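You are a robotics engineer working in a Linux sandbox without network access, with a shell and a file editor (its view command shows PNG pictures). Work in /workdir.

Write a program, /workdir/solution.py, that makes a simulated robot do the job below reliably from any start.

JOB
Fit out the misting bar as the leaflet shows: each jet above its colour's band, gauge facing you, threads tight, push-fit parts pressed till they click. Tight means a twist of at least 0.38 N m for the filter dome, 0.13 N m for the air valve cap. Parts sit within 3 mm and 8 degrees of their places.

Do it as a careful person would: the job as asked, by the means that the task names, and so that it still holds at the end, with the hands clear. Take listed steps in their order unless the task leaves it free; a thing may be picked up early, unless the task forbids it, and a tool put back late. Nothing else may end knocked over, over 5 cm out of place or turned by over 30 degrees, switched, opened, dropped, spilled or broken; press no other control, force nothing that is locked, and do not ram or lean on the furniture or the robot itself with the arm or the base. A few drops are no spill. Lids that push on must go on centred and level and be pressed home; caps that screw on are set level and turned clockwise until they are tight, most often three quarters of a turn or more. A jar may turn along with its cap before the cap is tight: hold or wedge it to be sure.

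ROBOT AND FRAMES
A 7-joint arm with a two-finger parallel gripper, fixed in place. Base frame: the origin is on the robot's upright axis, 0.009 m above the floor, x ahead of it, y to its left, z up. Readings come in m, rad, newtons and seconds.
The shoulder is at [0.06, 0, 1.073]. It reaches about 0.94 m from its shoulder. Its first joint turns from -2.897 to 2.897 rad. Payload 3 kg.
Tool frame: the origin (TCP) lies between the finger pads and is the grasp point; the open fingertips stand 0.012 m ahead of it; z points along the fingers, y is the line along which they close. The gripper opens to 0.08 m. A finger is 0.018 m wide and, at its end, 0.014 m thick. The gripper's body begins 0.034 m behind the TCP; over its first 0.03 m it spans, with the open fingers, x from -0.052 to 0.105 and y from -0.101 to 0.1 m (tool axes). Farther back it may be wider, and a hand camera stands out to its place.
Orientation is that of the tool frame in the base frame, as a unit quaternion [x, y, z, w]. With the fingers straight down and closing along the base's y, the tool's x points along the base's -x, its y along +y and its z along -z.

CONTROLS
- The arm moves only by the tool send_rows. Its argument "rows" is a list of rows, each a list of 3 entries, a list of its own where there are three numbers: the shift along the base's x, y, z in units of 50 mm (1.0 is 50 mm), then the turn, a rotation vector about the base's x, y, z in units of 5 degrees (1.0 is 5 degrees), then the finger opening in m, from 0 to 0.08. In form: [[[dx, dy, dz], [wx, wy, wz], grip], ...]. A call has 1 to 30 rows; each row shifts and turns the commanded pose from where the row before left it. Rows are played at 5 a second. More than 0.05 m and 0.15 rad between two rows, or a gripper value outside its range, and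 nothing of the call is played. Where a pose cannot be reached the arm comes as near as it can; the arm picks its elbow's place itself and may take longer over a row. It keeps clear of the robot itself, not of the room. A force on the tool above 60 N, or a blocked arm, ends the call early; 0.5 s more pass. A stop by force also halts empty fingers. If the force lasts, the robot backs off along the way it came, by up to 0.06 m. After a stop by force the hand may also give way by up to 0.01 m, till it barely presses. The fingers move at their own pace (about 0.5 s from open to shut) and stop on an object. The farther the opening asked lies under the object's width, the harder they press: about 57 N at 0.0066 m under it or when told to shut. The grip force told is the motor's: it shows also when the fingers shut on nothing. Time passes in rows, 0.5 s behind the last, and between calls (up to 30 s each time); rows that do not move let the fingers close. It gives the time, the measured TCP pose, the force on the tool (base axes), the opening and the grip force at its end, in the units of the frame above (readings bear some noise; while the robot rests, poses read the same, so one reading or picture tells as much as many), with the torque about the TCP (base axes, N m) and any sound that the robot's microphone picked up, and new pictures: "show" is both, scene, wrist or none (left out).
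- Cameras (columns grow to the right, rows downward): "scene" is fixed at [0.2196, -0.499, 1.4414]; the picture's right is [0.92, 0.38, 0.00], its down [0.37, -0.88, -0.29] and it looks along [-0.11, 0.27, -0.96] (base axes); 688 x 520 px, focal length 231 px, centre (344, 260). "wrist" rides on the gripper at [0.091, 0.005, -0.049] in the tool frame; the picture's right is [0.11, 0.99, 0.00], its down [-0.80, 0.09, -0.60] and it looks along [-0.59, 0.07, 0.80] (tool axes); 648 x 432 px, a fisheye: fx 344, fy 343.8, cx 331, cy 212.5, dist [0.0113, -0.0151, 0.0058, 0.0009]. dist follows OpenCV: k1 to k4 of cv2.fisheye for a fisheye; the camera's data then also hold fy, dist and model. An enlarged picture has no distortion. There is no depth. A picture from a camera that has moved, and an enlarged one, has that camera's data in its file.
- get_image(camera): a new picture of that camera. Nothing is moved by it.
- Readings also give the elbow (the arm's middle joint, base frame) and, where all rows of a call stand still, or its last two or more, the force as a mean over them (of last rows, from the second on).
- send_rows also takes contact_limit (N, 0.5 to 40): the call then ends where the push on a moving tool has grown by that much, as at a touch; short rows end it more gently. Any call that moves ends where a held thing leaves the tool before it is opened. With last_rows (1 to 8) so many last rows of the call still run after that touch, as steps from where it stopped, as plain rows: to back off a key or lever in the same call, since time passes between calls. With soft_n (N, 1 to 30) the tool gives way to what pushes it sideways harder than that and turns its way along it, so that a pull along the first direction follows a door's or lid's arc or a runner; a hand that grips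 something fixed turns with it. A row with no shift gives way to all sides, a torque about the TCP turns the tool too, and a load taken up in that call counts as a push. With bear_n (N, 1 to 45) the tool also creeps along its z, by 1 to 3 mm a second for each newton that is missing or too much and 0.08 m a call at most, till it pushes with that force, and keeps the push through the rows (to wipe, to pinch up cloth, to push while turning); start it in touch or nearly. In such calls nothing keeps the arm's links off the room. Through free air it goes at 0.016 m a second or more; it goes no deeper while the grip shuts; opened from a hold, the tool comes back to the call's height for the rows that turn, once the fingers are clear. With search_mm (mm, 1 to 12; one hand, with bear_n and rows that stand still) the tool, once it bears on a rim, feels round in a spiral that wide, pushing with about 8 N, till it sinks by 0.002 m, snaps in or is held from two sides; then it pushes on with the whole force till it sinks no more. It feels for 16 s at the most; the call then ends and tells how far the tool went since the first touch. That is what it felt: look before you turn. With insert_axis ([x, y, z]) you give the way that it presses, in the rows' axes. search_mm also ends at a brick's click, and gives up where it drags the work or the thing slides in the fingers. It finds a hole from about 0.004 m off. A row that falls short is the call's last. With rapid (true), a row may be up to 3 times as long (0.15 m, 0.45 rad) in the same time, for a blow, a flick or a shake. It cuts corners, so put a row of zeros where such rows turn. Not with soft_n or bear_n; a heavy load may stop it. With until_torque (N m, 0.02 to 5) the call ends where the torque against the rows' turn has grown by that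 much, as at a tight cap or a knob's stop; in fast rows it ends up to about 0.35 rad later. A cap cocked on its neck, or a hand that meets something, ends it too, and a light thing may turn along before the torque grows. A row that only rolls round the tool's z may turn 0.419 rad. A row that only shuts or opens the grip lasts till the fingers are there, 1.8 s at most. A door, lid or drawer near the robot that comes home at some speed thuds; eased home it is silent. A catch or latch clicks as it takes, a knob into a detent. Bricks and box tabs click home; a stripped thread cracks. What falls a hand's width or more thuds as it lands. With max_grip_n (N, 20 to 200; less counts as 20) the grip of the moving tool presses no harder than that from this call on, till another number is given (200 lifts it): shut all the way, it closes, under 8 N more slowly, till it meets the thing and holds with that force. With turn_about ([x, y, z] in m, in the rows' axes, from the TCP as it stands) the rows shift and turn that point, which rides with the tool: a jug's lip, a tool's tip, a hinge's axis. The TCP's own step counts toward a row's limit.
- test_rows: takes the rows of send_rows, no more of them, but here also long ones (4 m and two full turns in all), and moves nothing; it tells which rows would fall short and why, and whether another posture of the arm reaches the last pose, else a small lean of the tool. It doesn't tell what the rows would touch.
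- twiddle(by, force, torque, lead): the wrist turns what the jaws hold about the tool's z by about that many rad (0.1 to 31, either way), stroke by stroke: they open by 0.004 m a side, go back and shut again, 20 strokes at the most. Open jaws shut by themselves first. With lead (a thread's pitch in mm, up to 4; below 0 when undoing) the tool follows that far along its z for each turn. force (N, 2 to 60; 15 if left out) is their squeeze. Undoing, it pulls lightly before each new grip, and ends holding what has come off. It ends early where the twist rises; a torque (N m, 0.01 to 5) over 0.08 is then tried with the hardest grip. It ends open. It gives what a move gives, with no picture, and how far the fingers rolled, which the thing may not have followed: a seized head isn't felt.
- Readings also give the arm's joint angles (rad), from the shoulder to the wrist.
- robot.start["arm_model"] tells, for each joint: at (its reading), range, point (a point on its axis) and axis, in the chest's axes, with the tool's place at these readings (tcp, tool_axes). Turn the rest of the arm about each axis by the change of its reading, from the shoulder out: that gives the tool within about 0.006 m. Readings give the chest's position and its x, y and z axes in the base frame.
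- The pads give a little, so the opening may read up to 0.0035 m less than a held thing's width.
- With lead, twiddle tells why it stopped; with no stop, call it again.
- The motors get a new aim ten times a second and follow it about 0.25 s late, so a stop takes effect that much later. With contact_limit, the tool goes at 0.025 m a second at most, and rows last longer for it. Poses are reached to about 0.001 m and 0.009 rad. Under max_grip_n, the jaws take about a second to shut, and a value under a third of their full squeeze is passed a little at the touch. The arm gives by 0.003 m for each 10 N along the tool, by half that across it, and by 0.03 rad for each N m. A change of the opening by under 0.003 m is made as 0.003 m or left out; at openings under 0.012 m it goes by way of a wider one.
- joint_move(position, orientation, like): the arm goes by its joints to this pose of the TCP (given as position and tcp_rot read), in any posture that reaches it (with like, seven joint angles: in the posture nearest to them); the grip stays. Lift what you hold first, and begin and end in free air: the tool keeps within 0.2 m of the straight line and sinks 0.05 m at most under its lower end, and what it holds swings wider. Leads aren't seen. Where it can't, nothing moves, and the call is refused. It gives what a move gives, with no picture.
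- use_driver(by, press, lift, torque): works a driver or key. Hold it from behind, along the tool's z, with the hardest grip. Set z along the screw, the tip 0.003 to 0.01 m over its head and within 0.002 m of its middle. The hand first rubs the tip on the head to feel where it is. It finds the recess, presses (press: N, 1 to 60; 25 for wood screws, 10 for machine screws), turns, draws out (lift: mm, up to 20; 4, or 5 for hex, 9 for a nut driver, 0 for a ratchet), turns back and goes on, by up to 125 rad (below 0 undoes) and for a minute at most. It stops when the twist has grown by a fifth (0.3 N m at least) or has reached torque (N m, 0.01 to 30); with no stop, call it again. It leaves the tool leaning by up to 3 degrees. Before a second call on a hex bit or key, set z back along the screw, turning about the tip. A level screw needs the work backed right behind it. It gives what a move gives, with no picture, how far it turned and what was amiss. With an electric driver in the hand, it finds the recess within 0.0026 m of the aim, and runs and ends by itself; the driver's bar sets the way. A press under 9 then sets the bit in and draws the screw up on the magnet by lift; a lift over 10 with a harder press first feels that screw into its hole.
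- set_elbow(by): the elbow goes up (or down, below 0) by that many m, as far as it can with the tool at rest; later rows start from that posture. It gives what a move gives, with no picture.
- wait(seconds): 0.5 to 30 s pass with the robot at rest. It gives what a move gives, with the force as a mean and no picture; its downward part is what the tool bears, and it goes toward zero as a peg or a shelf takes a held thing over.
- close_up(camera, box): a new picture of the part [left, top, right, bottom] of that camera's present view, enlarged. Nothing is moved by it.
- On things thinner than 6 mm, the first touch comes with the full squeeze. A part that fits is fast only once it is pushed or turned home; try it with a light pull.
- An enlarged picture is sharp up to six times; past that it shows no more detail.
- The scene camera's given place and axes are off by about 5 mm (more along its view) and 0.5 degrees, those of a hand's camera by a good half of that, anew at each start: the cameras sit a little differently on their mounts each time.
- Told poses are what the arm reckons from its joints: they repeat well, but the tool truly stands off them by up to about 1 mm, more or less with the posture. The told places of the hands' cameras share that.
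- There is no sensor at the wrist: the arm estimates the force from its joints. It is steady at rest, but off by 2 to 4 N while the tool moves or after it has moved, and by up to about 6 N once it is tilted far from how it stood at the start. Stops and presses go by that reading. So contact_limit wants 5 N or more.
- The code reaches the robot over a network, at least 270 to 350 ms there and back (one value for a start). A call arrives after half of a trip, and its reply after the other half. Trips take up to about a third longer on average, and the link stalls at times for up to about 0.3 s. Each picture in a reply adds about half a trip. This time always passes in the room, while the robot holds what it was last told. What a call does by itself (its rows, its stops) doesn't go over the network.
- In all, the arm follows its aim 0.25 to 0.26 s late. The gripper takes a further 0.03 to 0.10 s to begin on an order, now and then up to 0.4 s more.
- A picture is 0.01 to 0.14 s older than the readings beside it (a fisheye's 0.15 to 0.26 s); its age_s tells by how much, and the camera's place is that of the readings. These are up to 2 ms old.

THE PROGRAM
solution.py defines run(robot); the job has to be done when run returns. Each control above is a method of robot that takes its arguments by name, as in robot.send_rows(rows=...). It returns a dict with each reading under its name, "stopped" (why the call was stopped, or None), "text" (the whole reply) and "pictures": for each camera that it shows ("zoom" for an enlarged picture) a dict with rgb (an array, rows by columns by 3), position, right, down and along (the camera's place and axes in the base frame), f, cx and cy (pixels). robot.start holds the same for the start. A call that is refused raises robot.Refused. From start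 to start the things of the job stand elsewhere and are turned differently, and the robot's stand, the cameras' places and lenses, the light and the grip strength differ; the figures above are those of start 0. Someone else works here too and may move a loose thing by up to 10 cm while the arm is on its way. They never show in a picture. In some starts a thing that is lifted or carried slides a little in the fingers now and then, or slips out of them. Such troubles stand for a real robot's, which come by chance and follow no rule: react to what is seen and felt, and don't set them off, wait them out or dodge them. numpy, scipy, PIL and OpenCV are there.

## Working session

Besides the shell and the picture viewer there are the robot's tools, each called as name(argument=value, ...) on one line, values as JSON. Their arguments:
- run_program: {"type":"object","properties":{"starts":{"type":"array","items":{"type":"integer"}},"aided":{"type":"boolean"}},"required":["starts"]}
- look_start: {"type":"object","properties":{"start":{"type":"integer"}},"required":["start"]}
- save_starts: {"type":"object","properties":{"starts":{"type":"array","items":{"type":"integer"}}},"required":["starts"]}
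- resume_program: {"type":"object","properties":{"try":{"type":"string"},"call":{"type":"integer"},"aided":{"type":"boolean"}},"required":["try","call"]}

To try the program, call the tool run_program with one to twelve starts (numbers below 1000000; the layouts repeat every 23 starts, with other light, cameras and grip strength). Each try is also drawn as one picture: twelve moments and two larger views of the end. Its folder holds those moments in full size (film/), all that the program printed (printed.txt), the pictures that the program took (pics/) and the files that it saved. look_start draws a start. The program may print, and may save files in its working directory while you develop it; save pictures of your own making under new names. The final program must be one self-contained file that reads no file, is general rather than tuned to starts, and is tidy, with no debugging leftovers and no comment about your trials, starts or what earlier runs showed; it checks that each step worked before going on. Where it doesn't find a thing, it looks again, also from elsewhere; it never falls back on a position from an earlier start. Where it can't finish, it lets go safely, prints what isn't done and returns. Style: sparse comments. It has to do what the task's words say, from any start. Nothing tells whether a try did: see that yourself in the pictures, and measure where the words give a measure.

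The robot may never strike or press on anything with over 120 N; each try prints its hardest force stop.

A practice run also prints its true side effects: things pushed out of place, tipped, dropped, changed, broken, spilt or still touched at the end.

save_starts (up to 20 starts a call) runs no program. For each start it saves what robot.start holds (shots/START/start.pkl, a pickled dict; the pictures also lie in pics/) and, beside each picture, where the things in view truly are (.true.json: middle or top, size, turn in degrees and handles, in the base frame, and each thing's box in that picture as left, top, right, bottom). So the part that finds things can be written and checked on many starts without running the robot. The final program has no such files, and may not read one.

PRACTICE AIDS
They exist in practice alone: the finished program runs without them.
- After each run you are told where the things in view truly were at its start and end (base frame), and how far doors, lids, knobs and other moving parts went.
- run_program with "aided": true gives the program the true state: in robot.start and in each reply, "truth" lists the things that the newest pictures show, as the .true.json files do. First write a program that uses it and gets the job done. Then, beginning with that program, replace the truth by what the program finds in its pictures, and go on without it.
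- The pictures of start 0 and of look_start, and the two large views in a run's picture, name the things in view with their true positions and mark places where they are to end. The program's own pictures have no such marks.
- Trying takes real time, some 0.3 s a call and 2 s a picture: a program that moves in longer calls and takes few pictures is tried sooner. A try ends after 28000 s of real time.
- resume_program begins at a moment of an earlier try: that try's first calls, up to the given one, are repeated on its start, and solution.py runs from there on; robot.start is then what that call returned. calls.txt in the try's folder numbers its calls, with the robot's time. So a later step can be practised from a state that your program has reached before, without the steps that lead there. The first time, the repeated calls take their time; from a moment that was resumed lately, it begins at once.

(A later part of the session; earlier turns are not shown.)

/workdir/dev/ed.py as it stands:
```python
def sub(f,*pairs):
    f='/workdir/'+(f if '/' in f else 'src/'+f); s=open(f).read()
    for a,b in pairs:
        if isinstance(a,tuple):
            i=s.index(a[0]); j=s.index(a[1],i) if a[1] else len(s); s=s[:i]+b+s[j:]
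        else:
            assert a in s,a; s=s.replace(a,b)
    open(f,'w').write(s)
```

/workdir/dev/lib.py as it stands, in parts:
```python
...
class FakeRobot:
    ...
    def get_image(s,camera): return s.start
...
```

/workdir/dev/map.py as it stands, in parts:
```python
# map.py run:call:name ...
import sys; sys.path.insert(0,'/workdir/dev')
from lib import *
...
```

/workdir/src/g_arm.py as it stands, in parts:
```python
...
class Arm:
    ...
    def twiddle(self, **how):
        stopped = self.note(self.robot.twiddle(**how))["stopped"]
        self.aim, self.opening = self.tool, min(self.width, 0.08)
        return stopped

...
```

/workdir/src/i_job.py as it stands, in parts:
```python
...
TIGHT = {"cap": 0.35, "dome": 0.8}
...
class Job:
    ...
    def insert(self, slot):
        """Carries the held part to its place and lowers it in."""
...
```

resume_program(try="073_start342", call=168, aided=true)

```text
start 342: the program ran to its end; ended at 542 s after 36 calls; force stops 0; side effects: the hand isn't clear of mb bowl; picture: runs/075_start342/film.png
truly, at the start (base frame, m): seal ring middle [0.157, 0.702, 0.764], turned 148.0 degrees; valve float middle [0.151, 0.576, 0.756], turned -6.0 degrees; mesh cartridge middle [0.828, 0.222, 0.767], turned 80.0 degrees; filter dome middle [0.317, 0.417, 0.762], turned 16.0 degrees; air valve cap middle [0.826, 0.308, 0.75], turned -29.0 degrees; small pressure gauge middle [0.449, 0.389, 0.749], turned -167.0 degrees; mist riser middle [0.532, 0.382, 0.781], turned -20.0 degrees; mist riser middle [0.582, 0.356, 0.781], turned 114.0 degrees; mist riser middle [0.632, 0.33, 0.781], turned 121.0 degrees; mist riser middle [0.682, 0.303, 0.781], turned -20.0 degrees; blue jet middle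 [0.75, 0.324, 0.747], turned -145.0 degrees; orange jet middle [0.521, 0.456, 0.747], turned 105.0 degrees; green jet middle [0.378, 0.34, 0.747], turned 45.0 degrees; red jet middle [0.218, 0.461, 0.747], turned -4.0 degrees; mist spreader middle [0.482, 0.495, 0.747], turned 23.0 degrees; mist spreader middle [0.522, 0.251, 0.747], turned 83.0 degrees
truly, at the end (base frame, m): seal ring middle [0.4, 0.646, 0.795], turned 145.0 degrees; filter dome middle [0.399, 0.646, 0.828], turned 24.0 degrees; air valve cap middle [0.677, 0.397, 0.815], turned -124.0 degrees; small pressure gauge middle [0.449, 0.389, 0.749], turned -167.0 degrees; mist riser middle [0.532, 0.382, 0.781], turned -20.0 degrees; mist riser middle [0.582, 0.356, 0.781], turned 114.0 degrees; mist riser middle [0.632, 0.33, 0.781], turned 121.0 degrees; mist riser middle [0.682, 0.303, 0.781], turned -20.0 degrees; blue jet middle [0.75, 0.324, 0.747], turned -145.0 degrees; orange jet middle [0.521, 0.456, 0.747], turned 105.0 degrees; green jet middle [0.378, 0.34, 0.747], turned 45.0 degrees; red jet middle [0.218, 0.461, 0.747], turned -4.0 degrees; mist spreader middle [0.482, 0.495, 0.747], turned 23.0 degrees; mist spreader middle [0.139, 0.534, 0.747], turned 158.0 degrees; gauge block middle [0.186, 0.685, 0.754], turned -30.0 degrees; leaflet middle [0.68, 0.7, 0.882], turned -43.0 degrees
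time: 504.0
position: [0.3988, 0.646, 0.8385]
tcp_rot: [-0.685, 0.728, 0.003, 0.002]
ft_force: [-0.2, -1.4, -0.1]
mean force: [-0.15, -1.26, 0.02]
torque: [0.14, 0.04, 0.0]
gripper_width: 0.0708
grip_force: 0.1
joint angles: [0.932, 0.85, 0.201, 1.412, -0.188, 0.892, -0.325]
elbow: [0.22, 0.2428, 1.221]
chest position: [-0.0, 0.0002, 1.0729]
chest axes: [[1.0, 0.0, 0.0], [0.0, 1.0, 0.0], [0.0, 0.0, 1.0]]
fingers rolled: 15.603
strokes: 8
stopped: the twist at the wrist rose to the torque asked for
[(None, {'name': 'filter dome', 'centre': [0.399, 0.646, 0.828], 'size': [0.049, 0.048, 0.061], 'yaw': 24.0, 'tilt': 0, 'foot_top_z': [0.797, 0.858]})]
[0.1, -0.88, -0.29] 32.4 [-1.8, -1.4, 0.0]
0 [0.15, 0.63, 0.63] 31.5 [0.2, -1.3, 0.4] [0.3988, 0.6461, 0.8383] -0.318 None None None
1 [0.11, -0.64, -0.15] 32.0 [0.2, -0.1, 0.1] [0.3988, 0.6463, 0.8381] -0.305 None None None
2 [0.08, 0.82, 0.64] 32.0 [1.7, -0.4, 0.3] [0.3988, 0.6465, 0.8381] -0.293 None None None
3 [-0.01, -0.91, 0.06] 31.7 [-1.7, -0.7, 0.0] [0.3988, 0.6465, 0.8383] -0.286 None None None
4 [0.07, -0.89, 0.1] 31.9 [-1.0, -0.6, 0.2] [0.3991, 0.6466, 0.8384] -0.272 None None None
5 [0.1, -0.89, 0.06] 32.0 [-1.0, -0.8, 0.3] [0.3991, 0.6468, 0.8383] -0.258 None None None
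6 [0.09, -0.8, 0.14] 32.0 [1.3, 2.0, 0.3] [0.3991, 0.6467, 0.8384] -0.244 None None None
7 [0.09, -0.7, -0.12] 31.3 [2.0, 1.8, 0.1] [0.3991, 0.6466, 0.8386] -0.234 None None None
8 [0.05, 0.78, 0.56] 31.3 [1.9, -0.2, 0.6] [0.3991, 0.6467, 0.8386] -0.22 None None None
9 [0.12, 0.62, 0.58] 31.5 [2.4, 2.0, 0.2] [0.3992, 0.6468, 0.8386] -0.209 None None None
10 [0.08, -0.82, 0.15] 31.2 [0.3, 2.0, 0.4] [0.3992, 0.6467, 0.8387] -0.195 None None None
11 [0.09, 0.87, 0.41] 31.0 [2.5, 2.3, 0.2] [0.3992, 0.6466, 0.8389] -0.183 None None None
12 [0.17, -0.53, 0.44] 31.2 [-1.2, -0.6, 0.2] [0.3992, 0.6466, 0.8389] -0.175 None None None
13 [0.31, 0.25, 0.3] 31.1 [2.1, 1.4, 0.2] [0.3992, 0.6468, 0.8389] -0.159 None None None
14 [0.11, -0.52, -0.29] 30.3 [1.8, 3.5, 0.2] [0.3993, 0.6471, 0.8389] -0.147 None None None
15 [0.11, -0.58, 0.02] 29.4 [1.2, 2.9, 0.2] [0.3992, 0.6473, 0.8389] -0.136 None None None
```

```bash
cd /workdir && cat > solution.py <<'EOF'
import numpy as np
def dome(robot):
    r = robot.get_image(camera="wrist")
    return [t["yaw"] for t in r["truth"] if "dome" in t["name"]]
def tz(robot):
    return np.round([robot.wait(seconds=0.5)["torque"][2] for _ in range(4)],2)
def run(robot):
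    z=[0,0,0]
    r = robot.twiddle(by=20, force=35, lead=2.5)
    print(r["stopped"], r["fingers rolled"], dome(robot), r["joint angles"][6])
    for t in (0.15,0.25,0.38,0.5,0.6):
        r = robot.twiddle(by=3, force=35, lead=2.5, torque=t)
        print(t, r["stopped"], r["fingers rolled"], r["strokes"], dome(robot), r["position"], r["joint angles"][6])
    r=robot.send_rows(rows=[[z,z,0.0]]*3,max_grip_n=24)
    print(r["torque"], r["grip_force"], tz(robot))
    for k in range(10):
        r=robot.send_rows(rows=[[z,[0,0,0.3],0.0]])
        print(k, r["torque"], r["grip_force"], r["joint angles"][6], tz(robot), dome(robot))
    robot.send_rows(rows=[[z,z,0.07]]*3)
EOF
```

```text
(no output)
```

resume_program(try="073_start342", call=168, aided=true)

```text
start 342: the program ran to its end; ended at 649 s after 78 calls; force stops 0; side effects: the hand isn't clear of mb bowl; picture: runs/076_start342/film.png
truly, at the start (base frame, m): seal ring middle [0.157, 0.702, 0.764], turned 148.0 degrees; valve float middle [0.151, 0.576, 0.756], turned -6.0 degrees; mesh cartridge middle [0.828, 0.222, 0.767], turned 80.0 degrees; filter dome middle [0.317, 0.417, 0.762], turned 16.0 degrees; air valve cap middle [0.826, 0.308, 0.75], turned -29.0 degrees; small pressure gauge middle [0.449, 0.389, 0.749], turned -167.0 degrees; mist riser middle [0.532, 0.382, 0.781], turned -20.0 degrees; mist riser middle [0.582, 0.356, 0.781], turned 114.0 degrees; mist riser middle [0.632, 0.33, 0.781], turned 121.0 degrees; mist riser middle [0.682, 0.303, 0.781], turned -20.0 degrees; blue jet middle [0.75, 0.324, 0.747], turned -145.0 degrees; orange jet middle [0.521, 0.456, 0.747], turned 105.0 degrees; green jet middle [0.378, 0.34, 0.747], turned 45.0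 degrees; red jet middle [0.218, 0.461, 0.747], turned -4.0 degrees; mist spreader middle [0.482, 0.495, 0.747], turned 23.0 degrees; mist spreader middle [0.522, 0.251, 0.747], turned 83.0 degrees
truly, at the end (base frame, m): seal ring middle [0.4, 0.646, 0.795], turned 149.0 degrees; filter dome middle [0.399, 0.646, 0.828], turned 34.0 degrees; air valve cap middle [0.677, 0.397, 0.815], turned -124.0 degrees; small pressure gauge middle [0.449, 0.389, 0.749], turned -167.0 degrees; mist riser middle [0.532, 0.382, 0.781], turned -20.0 degrees; mist riser middle [0.582, 0.356, 0.781], turned 114.0 degrees; mist riser middle [0.632, 0.33, 0.781], turned 121.0 degrees; mist riser middle [0.682, 0.303, 0.781], turned -20.0 degrees; blue jet middle [0.75, 0.324, 0.747], turned -145.0 degrees; green jet middle [0.378, 0.34, 0.747], turned 45.0 degrees; red jet middle [0.218, 0.461, 0.747], turned -4.0 degrees; mist spreader middle [0.482, 0.495, 0.747], turned 23.0 degrees; mist spreader middle [0.139, 0.534, 0.747], turned 158.0 degrees; gauge block middle [0.186, 0.685, 0.754], turned -30.0 degrees; leaflet middle [0.68, 0.7, 0.882], turned -43.0 degrees; misting parts block middle [0.593, 0.316, 0.746], turned -28.0 degrees
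it turns too hard, or the strokes slip, at about 0.58 N m 15.411 [25.0] -1.124
0.15 the twist at the wrist rose to the torque asked for 0.017 2 [26.0] [0.397, 0.648, 0.8377] -1.087
0.25 the twist at the wrist rose to the torque asked for 0.017 2 [25.0] [0.3966, 0.6486, 0.8376] -1.023
0.38 the twist at the wrist rose to the torque asked for 0.0 2 [25.0] [0.3966, 0.6486, 0.8372] -1.018
0.5 the twist at the wrist rose to the torque asked for 0.0 2 [25.0] [0.3971, 0.6482, 0.8368] -1.009
0.6 the twist at the wrist rose to the torque asked for 0.0 2 [25.0] [0.3975, 0.6478, 0.8368] -1.011
[-0.52, 0.63, 0.2] 22.7 [-0.11 -0.07 -0.11 -0.1 ]
0 [-0.58, 0.45, -0.32] 22.3 -1.016 [-0.36 -0.12 -0.27 -0.29] [26.0]
1 [-0.56, 0.46, -0.35] 22.6 -1.045 [-0.42 -0.23 -0.21 -0.18] [26.0]
2 [-0.53, 0.42, -0.7] 22.8 -1.063 [-0.33 -0.27 -0.25 -0.39] [26.0]
3 [0.26, 0.01, -0.64] 24.0 -1.087 [-0.37 -0.41 -0.37 -0.25] [27.0]
4 [-0.52, 0.44, -0.68] 23.5 -1.108 [-0.41 -0.32 -0.26 -0.32] [27.0]
5 [0.28, -0.03, -0.73] 24.1 -1.133 [-0.49 -0.35 -0.32 -0.31] [28.0]
6 [-0.52, 0.46, -0.59] 24.5 -1.161 [-0.44 -0.32 -0.29 -0.19] [29.0]
7 [-0.62, 0.5, -0.36] 25.2 -1.183 [-0.25 -0.3  -0.27 -0.16] [30.0]
8 [-0.6, 0.48, -0.28] 25.2 -1.215 [-0.19 -0.16 -0.23 -0.13] [31.0]
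9 [-0.67, 0.43, -0.2] 25.0 -1.239 [-0.13 -0.18 -0.14 -0.08] [34.0]
```

```bash
cd /workdir && for r in runs/069_* runs/070_* runs/072_* runs/073_*; do echo $r $(awk '{t=$2; if ($4=="twiddle") printf "%s(%.0fs) ", $1, t-p; p=t}' $r/calls.txt); done; grep -h -i twiddle runs/069_*/log.txt runs/070_*/log.txt runs/064_*/log.txt | cut -c1-260 | head -90
```

```text
runs/069_start299 171(50s) 206(68s)
runs/069_start300 175(60s) 226(64s) 234(28s)
runs/069_start301 288(53s) 324(75s)
runs/069_start302 273(50s) 323(75s)
runs/069_start303 225(61s) 276(65s) 284(15s)
runs/069_start304 135(64s) 175(72s)
runs/069_start305 154(62s) 179(74s)
runs/069_start306 126(71s) 149(63s)
runs/069_start307 140(71s) 190(70s)
runs/069_start308 147(62s) 208(68s) 216(24s)
runs/069_start309 232(60s) 255(74s)
runs/069_start310 144(50s) 167(75s)
runs/070_start311 147(69s) 171(60s)
runs/070_start312 157(64s) 207(76s)
runs/070_start313 153(70s) 179(62s)
runs/070_start314 144(61s) 205(74s)
runs/070_start315 137(63s) 162(68s)
runs/070_start316 149(61s) 200(71s)
runs/070_start317 213(62s) 265(85s)
runs/070_start318 135(63s) 168(74s)
runs/070_start319 109(72s) 133(74s)
runs/070_start320 143(61s) 178(63s)
runs/070_start321 341(61s) 392(71s)
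runs/070_start344 257(59s) 317(69s)
runs/072_start322 191(51s) 225(69s)
runs/072_start323 136(62s) 187(67s) 195(15s)
runs/072_start324 206(51s) 241(72s)
runs/072_start325 153(48s) 203(74s) 211(12s)
runs/072_start326 144(62s) 195(68s) 203(16s)
runs/072_start327 173(59s) 213(70s)
runs/072_start328 126(60s) 150(73s)
runs/072_start329 145(70s) 167(63s)
runs/072_start330 169(69s) 211(68s) 219(12s)
runs/072_start331 129(63s) 190(66s) 198(12s)
runs/072_start332 137(60s) 161(74s)
runs/072_start333 121(49s) 145(73s)
runs/073_start334 196(70s) 220(63s)
runs/073_start335 160(62s) 210(77s)
runs/073_start336 273(70s) 299(62s)
runs/073_start337 155(60s) 190(74s)
runs/073_start338 142(58s) 166(67s)
runs/073_start339 176(62s) 226(70s)
runs/073_start340 121(62s) 146(75s)
runs/073_start341 182(62s) 241(73s)
runs/073_start342 145(69s) 169(65s) 177(20s) 185(20s) 193(20s) 201(26s) 209(28s) 217(19s) 225(14s) 233(20s) 241(6s) 249(20s) 257(27s) 265(12s)
runs/073_start343 160(60s) 195(63s)
runs/073_start367 159(57s) 185(67s)
```

```bash
cd /workdir && head -5 runs/069_start300/log.txt | cut -c1-250; for p in "300 226" "300 234" "303 276" "303 284" "308 208" "308 216" "299 206" "299 171" "304 175"; do set -- $p; echo "== $p"; grep -E "^ *($(($2-1))|$2) " runs/069_start$1/log.txt | cut -c1-330; done; cat dev/ln.sh
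```

```text
  #2 send 2 {'max_grip_n': 200} t2 [0.5409, -0.0512, 1.1086] F [0. 0. 0.] w0.0 g26.2   
  #6 send 17  t13 [0.5417, 0.3829, 1.0399] F [ 2. -1. -1.] w79.8 g0.1   
  #10 send 8  t19 [0.562, 0.4246, 0.8951] F [ 0. -0. -1.] w79.8 g0.0   
  #12 send 15  t24 [0.6087, 0.3399, 0.9023] F [ 0.  1. -1.] w79.8 g0.0   
  #14 send 22  t30 [0.593, 0.3839, 0.9021] F [-1. -2. -1.] w79.8 g0.1   
== 300 226
== 300 234
== 303 276
== 303 284
== 308 208
== 308 216
== 299 206
== 299 171
== 304 175
# ln.sh run from to : log lines between calls
awk -v a=$2 -v b=$3 'match($0,/#[0-9]+/){n=substr($0,RSTART+1,RLENGTH-1)+0} n>=a&&n<=b' /workdir/runs/$1/log.txt | sed -E "s/ send [0-9]+//; s/'//g; s/contact_limit: /c/; s/max_grip_n: /g/; s/ t[0-9]+ / /; s/\. / /g; s/\.\]/]/g; s/ +/ /g; s/SETBACK/SB/; s/the //g" | cut -c1-150
```

```bash
cd /workdir && grep -h -E '#[0-9]+ twid' runs/069_start300/log.txt runs/069_start303/log.txt runs/069_start308/log.txt runs/069_start299/log.txt | cut -c1-250; echo; grep -h -E '#[0-9]+ twid' runs/0[4-7]*/log.txt | sed -E 's/.* g[0-9.]+ //; s/[0-9.]+/N/g' | sort | uniq -c | sort -rn | head -20; echo; for r in runs/069_* runs/070_*; do echo $r $(grep -oE ' g[0-9.]+' $r/log.txt | tr -d ' g' | sort -n | tail -1); done
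```

```text
  #175 twid 0 {'by': 20, 'force': 35, 'lead': 2.5, 'torque': 0.35} t395 [249.9   1.1  79.8] F [-1. -1. -1.] w55.6 g0.1 the twist at the wrist rose to the torque asked for  13.474
  #226 twid 0 {'by': 20, 'force': 35, 'lead': 2.5, 'torque': 0.8} t544 [-129.8    0.3  102.7] F [ 1. -1. -0.] w71.2 g0.1   17.802
  #234 twid 0 {'by': 20, 'force': 35, 'lead': 2.5, 'torque': 0.8} t588 [-130.1   -2.3  102.8] F [ 0.  0. -1.] w71.8 g0.1 the twist at the wrist rose to the torque asked for  4.573
  #225 twid 0 {'by': 20, 'force': 35, 'lead': 2.5, 'torque': 0.35} t520 [243.4  -0.5  76.7] F [ 0. -1.  1.] w53.5 g0.0 the twist at the wrist rose to the torque asked for  13.823
  #276 twid 0 {'by': 20, 'force': 35, 'lead': 2.5, 'torque': 0.8} t675 [-126.7    0.5   96.3] F [ 1. -1.  0.] w69.6 g0.1   17.802
  #284 twid 0 {'by': 20, 'force': 35, 'lead': 2.5, 'torque': 0.8} t706 [-126.2    0.8   97.3] F [-0. -1.  1.] w69.4 g0.1 the twist at the wrist rose to the torque asked for  0.716
  #147 twid 0 {'by': 20, 'force': 35, 'lead': 2.5, 'torque': 0.35} t354 [264.1   0.7  88.1] F [ 0.  2. -1.] w56.8 g0.0 the twist at the wrist rose to the torque asked for  13.614
  #208 twid 0 {'by': 20, 'force': 35, 'lead': 2.5, 'torque': 0.8} t538 [-137.4    0.   109.4] F [-0.  1.  1.] w73.8 g0.0   17.628
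  #216 twid 0 {'by': 20, 'force': 35, 'lead': 2.5, 'torque': 0.8} t578 [-147.8   -1.   108.1] F [-1.  1.  1.] w64.7 g0.0 the twist at the wrist rose to the torque asked for  1.222
  #171 twid 0 {'by': 20, 'force': 35, 'lead': 2.5, 'torque': 0.35} t441 [274.5  -0.   88.3] F [-0. -0. -0.] w61.6 g0.1 the twist at the wrist rose to the torque asked for  10.751
  #206 twid 0 {'by': 20, 'force': 35, 'lead': 2.5, 'torque': 0.8} t588 [-142.8   -0.1  109.1] F [ 2.  1. -1.] w65.0 g0.1 the twist at the wrist rose to the torque asked for  14.556

    201 the twist at the wrist rose to the torque asked for  N
     13   N
      5 the grip shut on nothing  N

runs/069_start299 46.6
runs/069_start300 40.7
runs/069_start301 63.8
runs/069_start302 52.8
runs/069_start303 44.6
runs/069_start304 65.5
runs/069_start305 53.7
runs/069_start306 51.8
runs/069_start307 45.7
runs/069_start308 46.8
runs/069_start309 46.8
runs/069_start310 48.6
runs/070_start311 36.8
runs/070_start312 63.8
runs/070_start313 59.6
runs/070_start314 49.7
runs/070_start315 54.7
runs/070_start316 45.8
runs/070_start317 65.6
runs/070_start318 67.6
runs/070_start319 52.6
runs/070_start320 53.9
runs/070_start321 62.7
runs/070_start344 34.8
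```

```bash
cd /workdir && sed -n 18,36p src/d_models.py; for r in runs/069_* runs/070_*; do echo $r $(grep -B1 -E '#[0-9]+ twid' $r/log.txt | grep send | grep -oE ' w[0-9.]+ g[0-9.]+' | tr '\n' ';'); done
cat > solution.py <<'EOF'
import numpy as np
def dome(robot):
    r = robot.get_image(camera="wrist")
    return [t["yaw"] for t in r["truth"] if "dome" in t["name"]]
def run(robot):
    print(robot.start["grip_force"], robot.start["gripper_width"])
    r = robot.twiddle(by=20, force=35, lead=2.5, torque=0.68)
    print(r["stopped"], r["fingers rolled"], dome(robot), r["position"])
    for t in (0.68,0.68,0.68,0.72,0.72):
        r = robot.twiddle(by=20, force=35, lead=2.5, torque=t)
        print(t, r["stopped"], r["fingers rolled"], r["strokes"], dome(robot), r["position"], r["joint angles"][6])
EOF
```

```text
COLOURS = ("blue", "orange", "green", "red")
ALONG_X = turn(EY * np.pi / 2)
ALONG_Y = turn(-EX * np.pi / 2)

# Heights in mm: where a part is gripped, how much higher will do, how deep it sits; the grip force in N.
Handling = namedtuple("Handling", "grip leeway depth force fixing")
HANDLING = {
    "float": Handling(34, 6.5, 26, 25, "loose"),
    "ring": Handling(0.5, 5.5, 11.4, 20, "loose"),
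    "cartridge": Handling(52, 6.5, 10, 30, "loose"),
    "cap": Handling(12, 6.5, 10.2, 40, "thread"),
    "dome": Handling(40, 6.5, 8, 200, "thread"),
    "gauge": Handling(44, 6.5, 12, 200, "click"),
    "riser": Handling(71, 7, 11, 200, "click"),
    "jet": Handling(16.5, 7, 9, 36, "click"),
    "spreader": Handling(16.9, 6.5, 8, 40, "click"),
}

PROFILES = {
runs/069_start299 w40.3 g36.5; w50.5 g46.0;
runs/069_start300 w36.5 g39.3; w47.3 g38.8; w47.3 g38.7;
runs/069_start301 w38.2 g38.4; w49.4 g63.0;
runs/069_start302 w37.4 g35.9; w49.1 g51.5;
runs/069_start303 w35.0 g44.0; w45.8 g44.0; w45.4 g43.8;
runs/069_start304 w40.2 g39.0; w53.6 g64.6;
runs/069_start305 w35.7 g37.4; w46.1 g52.7;
runs/069_start306 w37.4 g39.0; w49.0 g51.0;
runs/069_start307 w40.8 g41.0; w51.3 g44.5;
runs/069_start308 w37.2 g35.8; w48.8 g45.6; w50.3 g46.3;
runs/069_start309 w34.7 g36.3; w45.5 g46.5;
runs/069_start310 w35.8 g36.8; w47.4 g48.0;
runs/070_start311 w35.4 g35.8; w47.6 g35.6;
runs/070_start312 w36.9 g37.1; w48.6 g63.1;
runs/070_start313 w36.4 g35.4; w46.8 g59.2;
runs/070_start314 w38.5 g39.1; w49.7 g49.1;
runs/070_start315 w41.3 g32.0; w52.1 g54.1;
runs/070_start316 w40.1 g40.4; w51.9 g44.9;
runs/070_start317 w35.4 g39.0; w46.2 g64.8;
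runs/070_start318 w35.8 g40.2; w45.1 g67.4;
runs/070_start319 w34.9 g36.1; w46.7 g52.2;
runs/070_start320 w35.0 g37.5; w45.1 g53.3;
runs/070_start321 w40.8 g36.7; w52.5 g61.9;
runs/070_start344 w40.6 g33.4; w52.5 g34.1;
```

resume_program(try="073_start342", call=168, aided=true)

```text
start 342: the program ran to its end; ended at 545 s after 12 calls; force stops 0; side effects: the hand isn't clear of mb screen; picture: runs/077_start342/film.png
truly, at the start (base frame, m): seal ring middle [0.157, 0.702, 0.764], turned 148.0 degrees; valve float middle [0.151, 0.576, 0.756], turned -6.0 degrees; mesh cartridge middle [0.828, 0.222, 0.767], turned 80.0 degrees; filter dome middle [0.317, 0.417, 0.762], turned 16.0 degrees; air valve cap middle [0.826, 0.308, 0.75], turned -29.0 degrees; small pressure gauge middle [0.449, 0.389, 0.749], turned -167.0 degrees; mist riser middle [0.532, 0.382, 0.781], turned -20.0 degrees; mist riser middle [0.582, 0.356, 0.781], turned 114.0 degrees; mist riser middle [0.632, 0.33, 0.781], turned 121.0 degrees; mist riser middle [0.682, 0.303, 0.781], turned -20.0 degrees; blue jet middle [0.75, 0.324, 0.747], turned -145.0 degrees; orange jet middle [0.521, 0.456, 0.747], turned 105.0 degrees; green jet middle [0.378, 0.34, 0.747], turned 45.0 degrees; red jet middle [0.218, 0.461, 0.747], turned -4.0 degrees; mist spreader middle [0.482, 0.495, 0.747], turned 23.0 degrees; mist spreader middle [0.522, 0.251, 0.747], turned 83.0 degrees
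truly, at the end (base frame, m): seal ring middle [0.4, 0.646, 0.795], turned 145.0 degrees; filter dome middle [0.399, 0.646, 0.828], turned 24.0 degrees; air valve cap middle [0.677, 0.397, 0.815], turned -124.0 degrees; small pressure gauge middle [0.449, 0.389, 0.749], turned -167.0 degrees; mist riser middle [0.532, 0.382, 0.781], turned -20.0 degrees; mist riser middle [0.582, 0.356, 0.781], turned 114.0 degrees; mist riser middle [0.632, 0.33, 0.781], turned 121.0 degrees; mist riser middle [0.682, 0.303, 0.781], turned -20.0 degrees; blue jet middle [0.75, 0.324, 0.747], turned -145.0 degrees; orange jet middle [0.521, 0.456, 0.747], turned 105.0 degrees; green jet middle [0.378, 0.34, 0.747], turned 45.0 degrees; red jet middle [0.218, 0.461, 0.747], turned -4.0 degrees; mist spreader middle [0.482, 0.495, 0.747], turned 23.0 degrees; mist spreader middle [0.522, 0.251, 0.747], turned 83.0 degrees; mist spreader middle [0.467, 0.272, 0.747], turned -148.0 degrees; mist spreader middle [0.139, 0.534, 0.747], turned 158.0 degrees
31.7 0.0469
the twist at the wrist rose to the torque asked for 16.301 [24.0] [0.3988, 0.6471, 0.8383]
0.68 the grip shut on nothing 1.763 3 [24.0] [0.4351, 0.6426, 0.8358] 0.846
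0.68 the jaws are shut, and hold nothing 0.0 0 [24.0] [0.4351, 0.6426, 0.8358] 0.846
0.68 the jaws are shut, and hold nothing 0.0 0 [24.0] [0.4351, 0.6426, 0.8358] 0.846
0.72 the jaws are shut, and hold nothing 0.0 0 [24.0] [0.4352, 0.6426, 0.8358] 0.846
0.72 the jaws are shut, and hold nothing 0.0 0 [24.0] [0.4352, 0.6426, 0.8358] 0.846
```

```bash
cd /workdir && grep -B1 -E '#[0-9]+ twid.*shut on nothing' runs/0[4-7]*/log.txt | cut -c1-230; grep -n "TIGHT" src/*.py
```

```text
runs/049_start104/log.txt-  #173 send 2 {'max_grip_n': 200} t480 [-129.3   -0.3  100. ] F [ 1. -2.  2.] w47.3 g48.6   
runs/049_start104/log.txt:  #174 twid 0 {'by': 20, 'force': 35, 'lead': 2.5, 'torque': 0.8} t500 [-103.8   19.8   98. ] F [-1. -1.  1.] w0.0 g37.4 the grip shut on nothing  1.117
--
runs/052_start119/log.txt-  #356 send 2 {'max_grip_n': 200} t768 [-126.8    0.1   99.3] F [-1. -2.  4.] w45.1 g33.9   
runs/052_start119/log.txt:  #357 twid 0 {'by': 20, 'force': 35, 'lead': 2.5, 'torque': 0.8} t797 [-161.1   -6.2   96.8] F [-0.  0.  2.] w0.0 g26.7 the grip shut on nothing  2.461
--
runs/052_start119/log.txt-  #364 send 2 {'max_grip_n': 200} t811 [-126.7    0.    98.6] F [-1. -1.  2.] w46.0 g34.4   
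runs/052_start119/log.txt:  #365 twid 0 {'by': 20, 'force': 35, 'lead': 2.5, 'torque': 0.8} t832 [-98.2  15.4  95.7] F [-0.  1.  2.] w0.0 g24.6 the grip shut on nothing  1.1
--
runs/052_start119/log.txt-  #372 send 2 {'max_grip_n': 200} t846 [-126.6   -0.1   99.1] F [-3.  1.  2.] w46.0 g34.1   
runs/052_start119/log.txt:  #373 twid 0 {'by': 20, 'force': 35, 'lead': 2.5, 'torque': 0.8} t866 [-154.5  -16.2   97.1] F [-1. -0.  1.] w0.0 g25.9 the grip shut on nothing  1.1
--
runs/054_start158/log.txt-  #144 send 2 {'max_grip_n': 200} t454 [-127.4   -0.9   98.4] F [0. 1. 0.] w46.1 g36.4   
runs/054_start158/log.txt:  #145 twid 0 {'by': 20, 'force': 35, 'lead': 2.5, 'torque': 0.8} t475 [-97.5   9.4  95.5] F [ 2.  2. -0.] w0.0 g24.8 the grip shut on nothing  1.1
src/i_job.py:5:TIGHT = {"cap": 0.35, "dome": 0.8}
src/i_job.py:430:        stopped = arm.twiddle(by=20, force=35, lead=2.5, torque=TIGHT[part.kind])
```

```bash
cd /workdir && grep -E '#[0-9]+ twid.*0\.8' runs/049_start104/log.txt runs/052_start119/log.txt runs/054_start158/log.txt | sed -E "s/\{.*\}//" | cut -c1-200
python - <<'EOF'
import sys; sys.path.insert(0,'/workdir/dev')
from ed import sub
sub('i_job.py',
('TIGHT = {"cap": 0.35, "dome": 0.8}','TWISTS = {"cap": (0.22, 0.35), "dome": (0.55, 0.8)}  # least and most, N m'),
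('''        stopped = arm.twiddle(by=20, force=35, lead=2.5, torque=TIGHT[part.kind])
''','''        pads_hold = 0.4 * arm.squeeze * width * 0.88 ** part.efforts
        stopped = arm.twiddle(by=20, force=35, lead=2.5, torque=float(np.clip(pads_hold, *TWISTS[part.kind])))
'''))
EOF
sed -n 418,434p src/i_job.py; cat src/*.py > solution.py; python -c "import solution"; md5sum solution.py
```

```text
runs/049_start104/log.txt:  #166 twid 0  t465 [-123.5    0.5  101.2] F [ 0. -1. -1.] w71.3 g0.0   14.8
runs/049_start104/log.txt:  #174 twid 0  t500 [-103.8   19.8   98. ] F [-1. -1.  1.] w0.0 g37.4 the grip shut on nothing  1.117
runs/049_start104/log.txt:  #182 twid 0  t552 [-135.1    1.1  102.7] F [ 1.  0. -2.] w72.0 g0.0 the twist at the wrist rose to the torque asked for  2.164
runs/052_start119/log.txt:  #349 twid 0  t753 [-126.6   -0.1  100. ] F [-1.  0.  2.] w69.3 g0.0   17.802
runs/052_start119/log.txt:  #357 twid 0  t797 [-161.1   -6.2   96.8] F [-0.  0.  2.] w0.0 g26.7 the grip shut on nothing  2.461
runs/052_start119/log.txt:  #365 twid 0  t832 [-98.2  15.4  95.7] F [-0.  1.  2.] w0.0 g24.6 the grip shut on nothing  1.1
runs/052_start119/log.txt:  #373 twid 0  t866 [-154.5  -16.2   97.1] F [-1. -0.  1.] w0.0 g25.9 the grip shut on nothing  1.1
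runs/052_start119/log.txt:  #381 twid 0  t891 [-126.5   -0.2   99.3] F [-1. -1.  1.] w69.5 g0.1 the twist at the wrist rose to the torque asked for  0.0
runs/054_start158/log.txt:  #137 twid 0  t442 [-127.7   -6.9   99.8] F [1. 2. 0.] w70.6 g0.1   15.691
runs/054_start158/log.txt:  #145 twid 0  t475 [-97.5   9.4  95.5] F [ 2.  2. -0.] w0.0 g24.8 the grip shut on nothing  1.1
runs/054_start158/log.txt:  #153 twid 0  t500 [-127.9    0.7   97.6] F [ 1. -0. -1.] w69.1 g0.1 the twist at the wrist rose to the torque asked for  0.0

    def screw(self, part, slot):
        arm = self.arm
        grip = part.pose.p + UP * (HANDLING[part.kind].grip * self.bench.mm + PAD_NOTCH[2])
        bearing = arm.bearing(slot.mouth)
        leans = (Pose(grip, hand_down(bearing, pitch)) for pitch in np.arange(0, 0.2, 0.01))
        tool = next((tool for tool in leans if arm.solve(tool.shifted(heading(bearing) * 4 * MM)) is not None), None)
        if not tool:
            raise Setback(f"the {part.name} is too far off to be turned")
        width = 2 * part.shape.radius
        self.travel(tool.shifted(UP * 0.05), width + 0.014)
        self.close_on(part, tool, width + 0.014, width, HANDLING[part.kind].force)
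        pads_hold = 0.4 * arm.squeeze * width * 0.88 ** part.efforts
        stopped = arm.twiddle(by=20, force=35, lead=2.5, torque=float(np.clip(pads_hold, *TWISTS[part.kind])))
        self.let_go()
        return "torque" in (stopped or "")

3c00811c4839925043e4b476db3ad5fd  solution.py
```

run_program(starts=[342,119])

```text
start 342: the program ran to its end; ended at 1328 s after 555 calls; force stops 0; side effects: none; picture: runs/078_start342/film.png
truly, at the start (base frame, m): seal ring middle [0.157, 0.702, 0.764], turned 148.0 degrees; valve float middle [0.151, 0.576, 0.756], turned -6.0 degrees; mesh cartridge middle [0.828, 0.222, 0.767], turned 80.0 degrees; filter dome middle [0.317, 0.417, 0.762], turned 16.0 degrees; air valve cap middle [0.826, 0.308, 0.75], turned -29.0 degrees; small pressure gauge middle [0.449, 0.389, 0.749], turned -167.0 degrees; mist riser middle [0.532, 0.382, 0.781], turned -20.0 degrees; mist riser middle [0.582, 0.356, 0.781], turned 114.0 degrees; mist riser middle [0.632, 0.33, 0.781], turned 121.0 degrees; mist riser middle [0.682, 0.303, 0.781], turned -20.0 degrees; blue jet middle [0.75, 0.324, 0.747], turned -145.0 degrees; orange jet middle [0.521, 0.456, 0.747], turned 105.0 degrees; green jet middle [0.378, 0.34, 0.747], turned 45.0 degrees; red jet middle [0.218, 0.461, 0.747], turned -4.0 degrees; mist spreader middle [0.482, 0.495, 0.747], turned 23.0 degrees; mist spreader middle [0.522, 0.251, 0.747], turned 83.0 degrees
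truly, at the end (base frame, m): seal ring middle [0.399, 0.646, 0.795], turned 141.0 degrees; filter dome middle [0.399, 0.646, 0.828], turned 24.0 degrees; air valve cap middle [0.677, 0.397, 0.815], turned -124.0 degrees; small pressure gauge middle [0.449, 0.602, 0.813], turned -42.0 degrees; mist riser middle [0.494, 0.561, 0.818], turned -6.0 degrees; mist riser middle [0.54, 0.52, 0.818], turned 132.0 degrees; mist riser middle [0.585, 0.479, 0.818], turned 123.0 degrees; mist riser middle [0.631, 0.438, 0.818], turned -20.0 degrees; blue jet middle [0.494, 0.561, 0.862], turned -151.0 degrees; orange jet middle [0.54, 0.52, 0.862], turned -166.0 degrees; green jet middle [0.585, 0.479, 0.862], turned -98.0 degrees; red jet middle [0.631, 0.438, 0.862], turned -146.0 degrees; mist spreader middle [0.631, 0.438, 0.878], turned 26.0 degrees; mist spreader middle [0.54, 0.52, 0.878], turned 102.0 degrees; mist spreader middle [0.494, 0.561, 0.878], turned -130.0 degrees; mist spreader middle [0.585, 0.479, 0.878], turned 117.0 degrees
the float has slipped out of the fingers
the blue jet sits askew in the fingers
The misting bar is fitted out.

start 119: the program ran to its end; ended at 1146 s after 497 calls; force stops 0; side effects: none; picture: runs/078_start119/film.png
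truly, at the start (base frame, m): seal ring middle [0.352, 0.424, 0.767], turned 98.0 degrees; valve float middle [0.916, 0.115, 0.758], turned 69.0 degrees; mesh cartridge middle [0.523, 0.174, 0.77], turned -152.0 degrees; filter dome middle [0.5, 0.26, 0.765], turned -122.0 degrees; air valve cap middle [0.721, -0.138, 0.753], turned -141.0 degrees; small pressure gauge middle [0.377, 0.638, 0.752], turned 70.0 degrees; mist riser middle [0.562, 0.12, 0.783], turned -58.0 degrees; mist riser middle [0.595, 0.075, 0.783], turned -51.0 degrees; mist riser middle [0.628, 0.029, 0.783], turned 117.0 degrees; mist riser middle [0.661, -0.016, 0.783], turned 173.0 degrees; blue jet middle [0.373, 0.273, 0.749], turned 155.0 degrees; orange jet middle [0.837, 0.043, 0.749], turned -124.0 degrees; green jet middle [0.926, -0.022, 0.749], turned 94.0 degrees; red jet middle [0.722, 0.328, 0.749], turned -97.0 degrees; mist spreader middle [0.742, 0.032, 0.75], turned 137.0 degrees; mist spreader middle [0.653, 0.118, 0.75], turned -59.0 degrees
truly, at the end (base frame, m): seal ring middle [0.572, 0.448, 0.798], turned 113.0 degrees; filter dome middle [0.572, 0.448, 0.83], turned 141.0 degrees; air valve cap middle [0.765, 0.132, 0.817], turned 156.0 degrees; small pressure gauge middle [0.606, 0.392, 0.816], turned -58.0 degrees; mist riser middle [0.638, 0.34, 0.821], turned -41.0 degrees; mist riser middle [0.67, 0.288, 0.821], turned -20.0 degrees; mist riser middle [0.701, 0.236, 0.821], turned 132.0 degrees; mist riser middle [0.733, 0.184, 0.821], turned -172.0 degrees; blue jet middle [0.638, 0.34, 0.864], turned -137.0 degrees; orange jet middle [0.67, 0.288, 0.864], turned 178.0 degrees; green jet middle [0.701, 0.236, 0.864], turned 107.0 degrees; red jet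 middle [0.733, 0.184, 0.864], turned -115.0 degrees; mist spreader middle [0.701, 0.236, 0.88], turned 124.0 degrees; mist spreader middle [0.67, 0.288, 0.88], turned -43.0 degrees; mist spreader middle [0.638, 0.34, 0.88], turned -116.0 degrees; mist spreader middle [0.733, 0.184, 0.88], turned -93.0 degrees
the red jet sits askew in the fingers
The misting bar is fitted out.
```

```bash
cd /workdir && cp solution.py /tmp/solution_078.py; grep twiddle runs/078_*/calls.txt; cat > solution.py <<'EOF'
import numpy as np
def dome(robot):
    r = robot.get_image(camera="wrist")
    return [t["yaw"] for t in r["truth"] if "dome" in t["name"]]
def run(robot):
    print(robot.start["grip_force"], robot.start["gripper_width"])
    for t in (0.15,0.15,0.25,0.38,0.45,0.55,0.65,0.8,1.0):
        r = robot.twiddle(by=20, force=35, lead=2.5, torque=t)
        print(t, r["stopped"], r["fingers rolled"], r["strokes"], dome(robot))
        if r["gripper_width"]<0.02: break
EOF
```

```text
runs/078_start119/calls.txt:149 361.2 s twiddle
runs/078_start119/calls.txt:200 510.0 s twiddle
runs/078_start119/calls.txt:208 539.4 s twiddle
runs/078_start342/calls.txt:195 490.0 s twiddle
runs/078_start342/calls.txt:218 608.9 s twiddle
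```

resume_program(try="070_start318", call=167, aided=true)

```text
start 318: the program ran to its end; ended at 602 s after 18 calls; force stops 0; side effects: the hand isn't clear of mb bowl; picture: runs/079_start318/film.png
truly, at the start (base frame, m): seal ring middle [0.238, 0.639, 0.77], turned -49.0 degrees; valve float middle [0.675, 0.134, 0.762], turned 23.0 degrees; mesh cartridge middle [0.211, 0.78, 0.773], turned -55.0 degrees; filter dome middle [0.341, 0.624, 0.769], turned -166.0 degrees; air valve cap middle [0.771, 0.169, 0.757], turned -147.0 degrees; small pressure gauge middle [0.305, 0.727, 0.755], turned -15.0 degrees; mist riser middle [0.457, 0.361, 0.787], turned -142.0 degrees; mist riser middle [0.503, 0.329, 0.787], turned -13.0 degrees; mist riser middle [0.549, 0.298, 0.787], turned 30.0 degrees; mist riser middle [0.596, 0.266, 0.787], turned 130.0 degrees; blue jet middle [0.448, 0.529, 0.753], turned -25.0 degrees; orange jet middle [0.374, 0.357, 0.753], turned -137.0 degrees; green jet middle [0.395, 0.451, 0.753], turned 44.0 degrees; red jet middle [0.75, 0.28, 0.753], turned -11.0 degrees; mist spreader middle [0.385, 0.567, 0.754], turned -128.0 degrees; mist spreader middle [0.244, 0.76, 0.754], turned -29.0 degrees
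truly, at the end (base frame, m): seal ring middle [0.434, 0.674, 0.801], turned -60.0 degrees; filter dome middle [0.434, 0.674, 0.834], turned -58.0 degrees; air valve cap middle [0.661, 0.382, 0.821], turned 177.0 degrees; small pressure gauge middle [0.305, 0.727, 0.755], turned -15.0 degrees; mist riser middle [0.457, 0.361, 0.787], turned -142.0 degrees; mist riser middle [0.503, 0.329, 0.787], turned -13.0 degrees; mist riser middle [0.549, 0.298, 0.787], turned 30.0 degrees; mist riser middle [0.596, 0.266, 0.787], turned 130.0 degrees; blue jet middle [0.448, 0.529, 0.753], turned -25.0 degrees; orange jet middle [0.374, 0.357, 0.753], turned -137.0 degrees; green jet middle [0.395, 0.451, 0.753], turned 44.0 degrees; mist spreader middle [0.385, 0.567, 0.754], turned -128.0 degrees; mist spreader middle [0.244, 0.76, 0.754], turned -29.0 degrees; mist spreader middle [0.704, 0.236, 0.754], turned -156.0 degrees; mist spreader middle [0.59, 0.39, 0.754], turned 64.0 degrees; leaflet middle [0.67, 0.696, 0.883], turned -66.0 degrees
67.3 0.0451
0.15 the twist at the wrist rose to the torque asked for 16.162 8 [-56.0]
0.15 the twist at the wrist rose to the torque asked for 0.017 2 [-56.0]
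0.25 the twist at the wrist rose to the torque asked for 0.0 2 [-58.0]
0.38 the twist at the wrist rose to the torque asked for 0.017 2 [-58.0]
0.45 the twist at the wrist rose to the torque asked for 0.0 2 [-58.0]
0.55 the twist at the wrist rose to the torque asked for 0.0 2 [-58.0]
0.65 the twist at the wrist rose to the torque asked for 0.105 2 [-58.0]
0.8 the twist at the wrist rose to the torque asked for 0.0 2 [-58.0]
1.0 the grip shut on nothing 1.082 2 [-58.0]
```

resume_program(try="073_start342", call=168, aided=true)

```text
start 342: the program ran to its end; ended at 621 s after 18 calls; force stops 0; side effects: mb bowl is still touched; picture: runs/080_start342/film.png
truly, at the start (base frame, m): seal ring middle [0.157, 0.702, 0.764], turned 148.0 degrees; valve float middle [0.151, 0.576, 0.756], turned -6.0 degrees; mesh cartridge middle [0.828, 0.222, 0.767], turned 80.0 degrees; filter dome middle [0.317, 0.417, 0.762], turned 16.0 degrees; air valve cap middle [0.826, 0.308, 0.75], turned -29.0 degrees; small pressure gauge middle [0.449, 0.389, 0.749], turned -167.0 degrees; mist riser middle [0.532, 0.382, 0.781], turned -20.0 degrees; mist riser middle [0.582, 0.356, 0.781], turned 114.0 degrees; mist riser middle [0.632, 0.33, 0.781], turned 121.0 degrees; mist riser middle [0.682, 0.303, 0.781], turned -20.0 degrees; blue jet middle [0.75, 0.324, 0.747], turned -145.0 degrees; orange jet middle [0.521, 0.456, 0.747], turned 105.0 degrees; green jet middle [0.378, 0.34, 0.747], turned 45.0 degrees; red jet middle [0.218, 0.461, 0.747], turned -4.0 degrees; mist spreader middle [0.482, 0.495, 0.747], turned 23.0 degrees; mist spreader middle [0.522, 0.251, 0.747], turned 83.0 degrees
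truly, at the end (base frame, m): seal ring middle [0.4, 0.646, 0.795], turned 145.0 degrees; filter dome middle [0.399, 0.646, 0.828], turned 25.0 degrees; air valve cap middle [0.677, 0.397, 0.815], turned -124.0 degrees; small pressure gauge middle [0.449, 0.389, 0.749], turned -167.0 degrees; mist riser middle [0.582, 0.356, 0.781], turned 114.0 degrees; mist riser middle [0.632, 0.33, 0.781], turned 121.0 degrees; mist riser middle [0.682, 0.303, 0.781], turned -20.0 degrees; blue jet middle [0.75, 0.324, 0.747], turned -145.0 degrees; orange jet middle [0.521, 0.456, 0.747], turned 105.0 degrees; green jet middle [0.378, 0.34, 0.747], turned 45.0 degrees; red jet middle [0.218, 0.461, 0.747], turned -4.0 degrees; mist spreader middle [0.482, 0.495, 0.747], turned 23.0 degrees; mist spreader middle [0.139, 0.534, 0.747], turned 158.0 degrees; gauge block middle [0.186, 0.685, 0.754], turned -30.0 degrees; leaflet middle [0.68, 0.7, 0.882], turned -43.0 degrees; misting parts block middle [0.593, 0.316, 0.746], turned -28.0 degrees
31.7 0.0469
0.15 the twist at the wrist rose to the torque asked for 14.678 7 [33.0]
0.15 the twist at the wrist rose to the torque asked for 0.0 2 [30.0]
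0.25 the twist at the wrist rose to the torque asked for 0.0 2 [30.0]
0.38 the twist at the wrist rose to the torque asked for 0.017 2 [32.0]
0.45 the twist at the wrist rose to the torque asked for 0.122 2 [28.0]
0.55 the twist at the wrist rose to the torque asked for 0.017 2 [25.0]
0.65 the twist at the wrist rose to the torque asked for 0.0 2 [25.0]
0.8 the twist at the wrist rose to the torque asked for 0.332 2 [25.0]
1.0 the grip shut on nothing 0.716 1 [25.0]
```

```bash
cd /workdir; cat > solution.py <<'EOF'
import numpy as np
def dome(robot):
    r = robot.get_image(camera="wrist")
    return [t["yaw"] for t in r["truth"] if "dome" in t["name"]]
def run(robot):
    z=[0,0,0]
    print("as left", dome(robot), robot.start["torque"])
    r=robot.send_rows(rows=[[z,z,0.0]]*3,max_grip_n=200)
    print(r["grip_force"], r["torque"], dome(robot))
    for k in range(5):
        r=robot.send_rows(rows=[[z,[0,0,-0.6],0.0]])
        print("on", k, r["torque"], r["joint angles"][6], [robot.wait(seconds=0.5)["torque"][2] for _ in range(3)], dome(robot), r.get("heard"))
    r=robot.send_rows(rows=[[z,z,0.06]]*3)
    print("open", r["torque"], dome(robot))
    r=robot.send_rows(rows=[[z,z,0.0]]*3)
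    for k in range(12):
        r=robot.send_rows(rows=[[z,[0,0,0.35],0.0]])
        print("off", k, r["torque"], r["joint angles"][6], [robot.wait(seconds=0.5)["torque"][2] for _ in range(3)], dome(robot))
    robot.send_rows(rows=[[z,z,0.07]]*3)
EOF
```

```text
(no output)
```

resume_program(try="078_start119", call=208, aided=true)

```text
start 119: the program ran to its end; ended at 641 s after 92 calls; force stops 0; side effects: the hand isn't clear of mb bowl; mb bowl was turned back after it was tightened; picture: runs/081_start119/film.png
truly, at the start (base frame, m): seal ring middle [0.352, 0.424, 0.767], turned 98.0 degrees; valve float middle [0.916, 0.115, 0.758], turned 69.0 degrees; mesh cartridge middle [0.523, 0.174, 0.77], turned -152.0 degrees; filter dome middle [0.5, 0.26, 0.765], turned -122.0 degrees; air valve cap middle [0.721, -0.138, 0.753], turned -141.0 degrees; small pressure gauge middle [0.377, 0.638, 0.752], turned 70.0 degrees; mist riser middle [0.562, 0.12, 0.783], turned -58.0 degrees; mist riser middle [0.595, 0.075, 0.783], turned -51.0 degrees; mist riser middle [0.628, 0.029, 0.783], turned 117.0 degrees; mist riser middle [0.661, -0.016, 0.783], turned 173.0 degrees; blue jet middle [0.373, 0.273, 0.749], turned 155.0 degrees; orange jet middle [0.837, 0.043, 0.749], turned -124.0 degrees; green jet middle [0.926, -0.022, 0.749], turned 94.0 degrees; red jet middle [0.722, 0.328, 0.749], turned -97.0 degrees; mist spreader middle [0.742, 0.032, 0.75], turned 137.0 degrees; mist spreader middle [0.653, 0.118, 0.75], turned -59.0 degrees
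truly, at the end (base frame, m): seal ring middle [0.572, 0.448, 0.798], turned 114.0 degrees; filter dome middle [0.572, 0.448, 0.83], turned 153.0 degrees; air valve cap middle [0.765, 0.132, 0.817], turned 156.0 degrees; small pressure gauge middle [0.377, 0.638, 0.752], turned 70.0 degrees; mist riser middle [0.562, 0.12, 0.783], turned -58.0 degrees; mist riser middle [0.595, 0.075, 0.783], turned -51.0 degrees; mist riser middle [0.628, 0.029, 0.783], turned 117.0 degrees; mist riser middle [0.661, -0.016, 0.783], turned 173.0 degrees; blue jet middle [0.373, 0.273, 0.749], turned 155.0 degrees; orange jet middle [0.837, 0.043, 0.749], turned -124.0 degrees; red jet middle [0.455, 0.481, 0.749], turned -41.0 degrees; mist spreader middle [0.742, 0.032, 0.75], turned 137.0 degrees; mist spreader middle [0.474, 0.572, 0.75], turned -50.0 degrees; gauge block middle [0.366, 0.394, 0.757], turned -66.0 degrees; leaflet middle [0.811, 0.548, 0.866], turned -47.0 degrees; misting parts block middle [0.587, 0.034, 0.749], turned -54.0 degrees
as left [141.0] [0.0, 0.01, 0.02]
33.2 [0.4, 0.64, 0.34] [141.0]
on 0 [-0.11, -0.26, 0.24] 0.098 [-0.27, -0.52, -0.28] [141.0] None
on 1 [0.27, 0.35, 0.39] 0.148 [0.36, 0.27, 0.3] [141.0] None
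on 2 [-0.78, -0.47, 0.17] 0.19 [-0.15, -0.01, -0.03] [139.0] None
on 3 [0.29, -0.09, 1.12] 0.225 [0.76, -0.02, 0.12] [137.0] None
on 4 [-0.03, -0.01, 1.25] 0.271 [1.03, 0.97, 0.93] [136.0] None
open [-0.08, -0.08, 0.04] [136.0]
off 0 [-0.78, -0.27, -0.4] 0.276 [-0.09, 0.02, 0.03] [136.0]
off 1 [-0.65, -0.21, -0.46] 0.26 [0.43, 0.25, 0.26] [136.0]
off 2 [0.51, 0.51, -0.53] 0.246 [-0.68, 0.14, 0.2] [136.0]
off 3 [-0.45, -0.55, -1.09] 0.216 [-0.16, -0.78, -0.74] [138.0]
off 4 [-0.55, -0.06, -0.67] 0.185 [0.02, 0.22, 0.22] [141.0]
off 5 [-1.05, -0.73, -0.11] 0.14 [-0.13, 0.19, 0.07] [143.0]
off 6 [0.36, -0.05, 0.06] 0.11 [0.07, -0.02, 0.06] [145.0]
off 7 [0.17, 0.04, 0.07] 0.082 [0.03, 0.05, 0.03] [146.0]
off 8 [0.02, 0.1, 0.13] 0.059 [0.08, 0.17, 0.17] [148.0]
off 9 [-0.09, -0.17, -0.01] 0.031 [0.03, -0.06, 0.02] [150.0]
off 10 [0.08, -0.38, -0.03] 0.002 [-0.09, -0.01, -0.04] [152.0]
off 11 [0.26, -0.37, -0.02] -0.023 [-0.02, 0.02, -0.01] [153.0]
```

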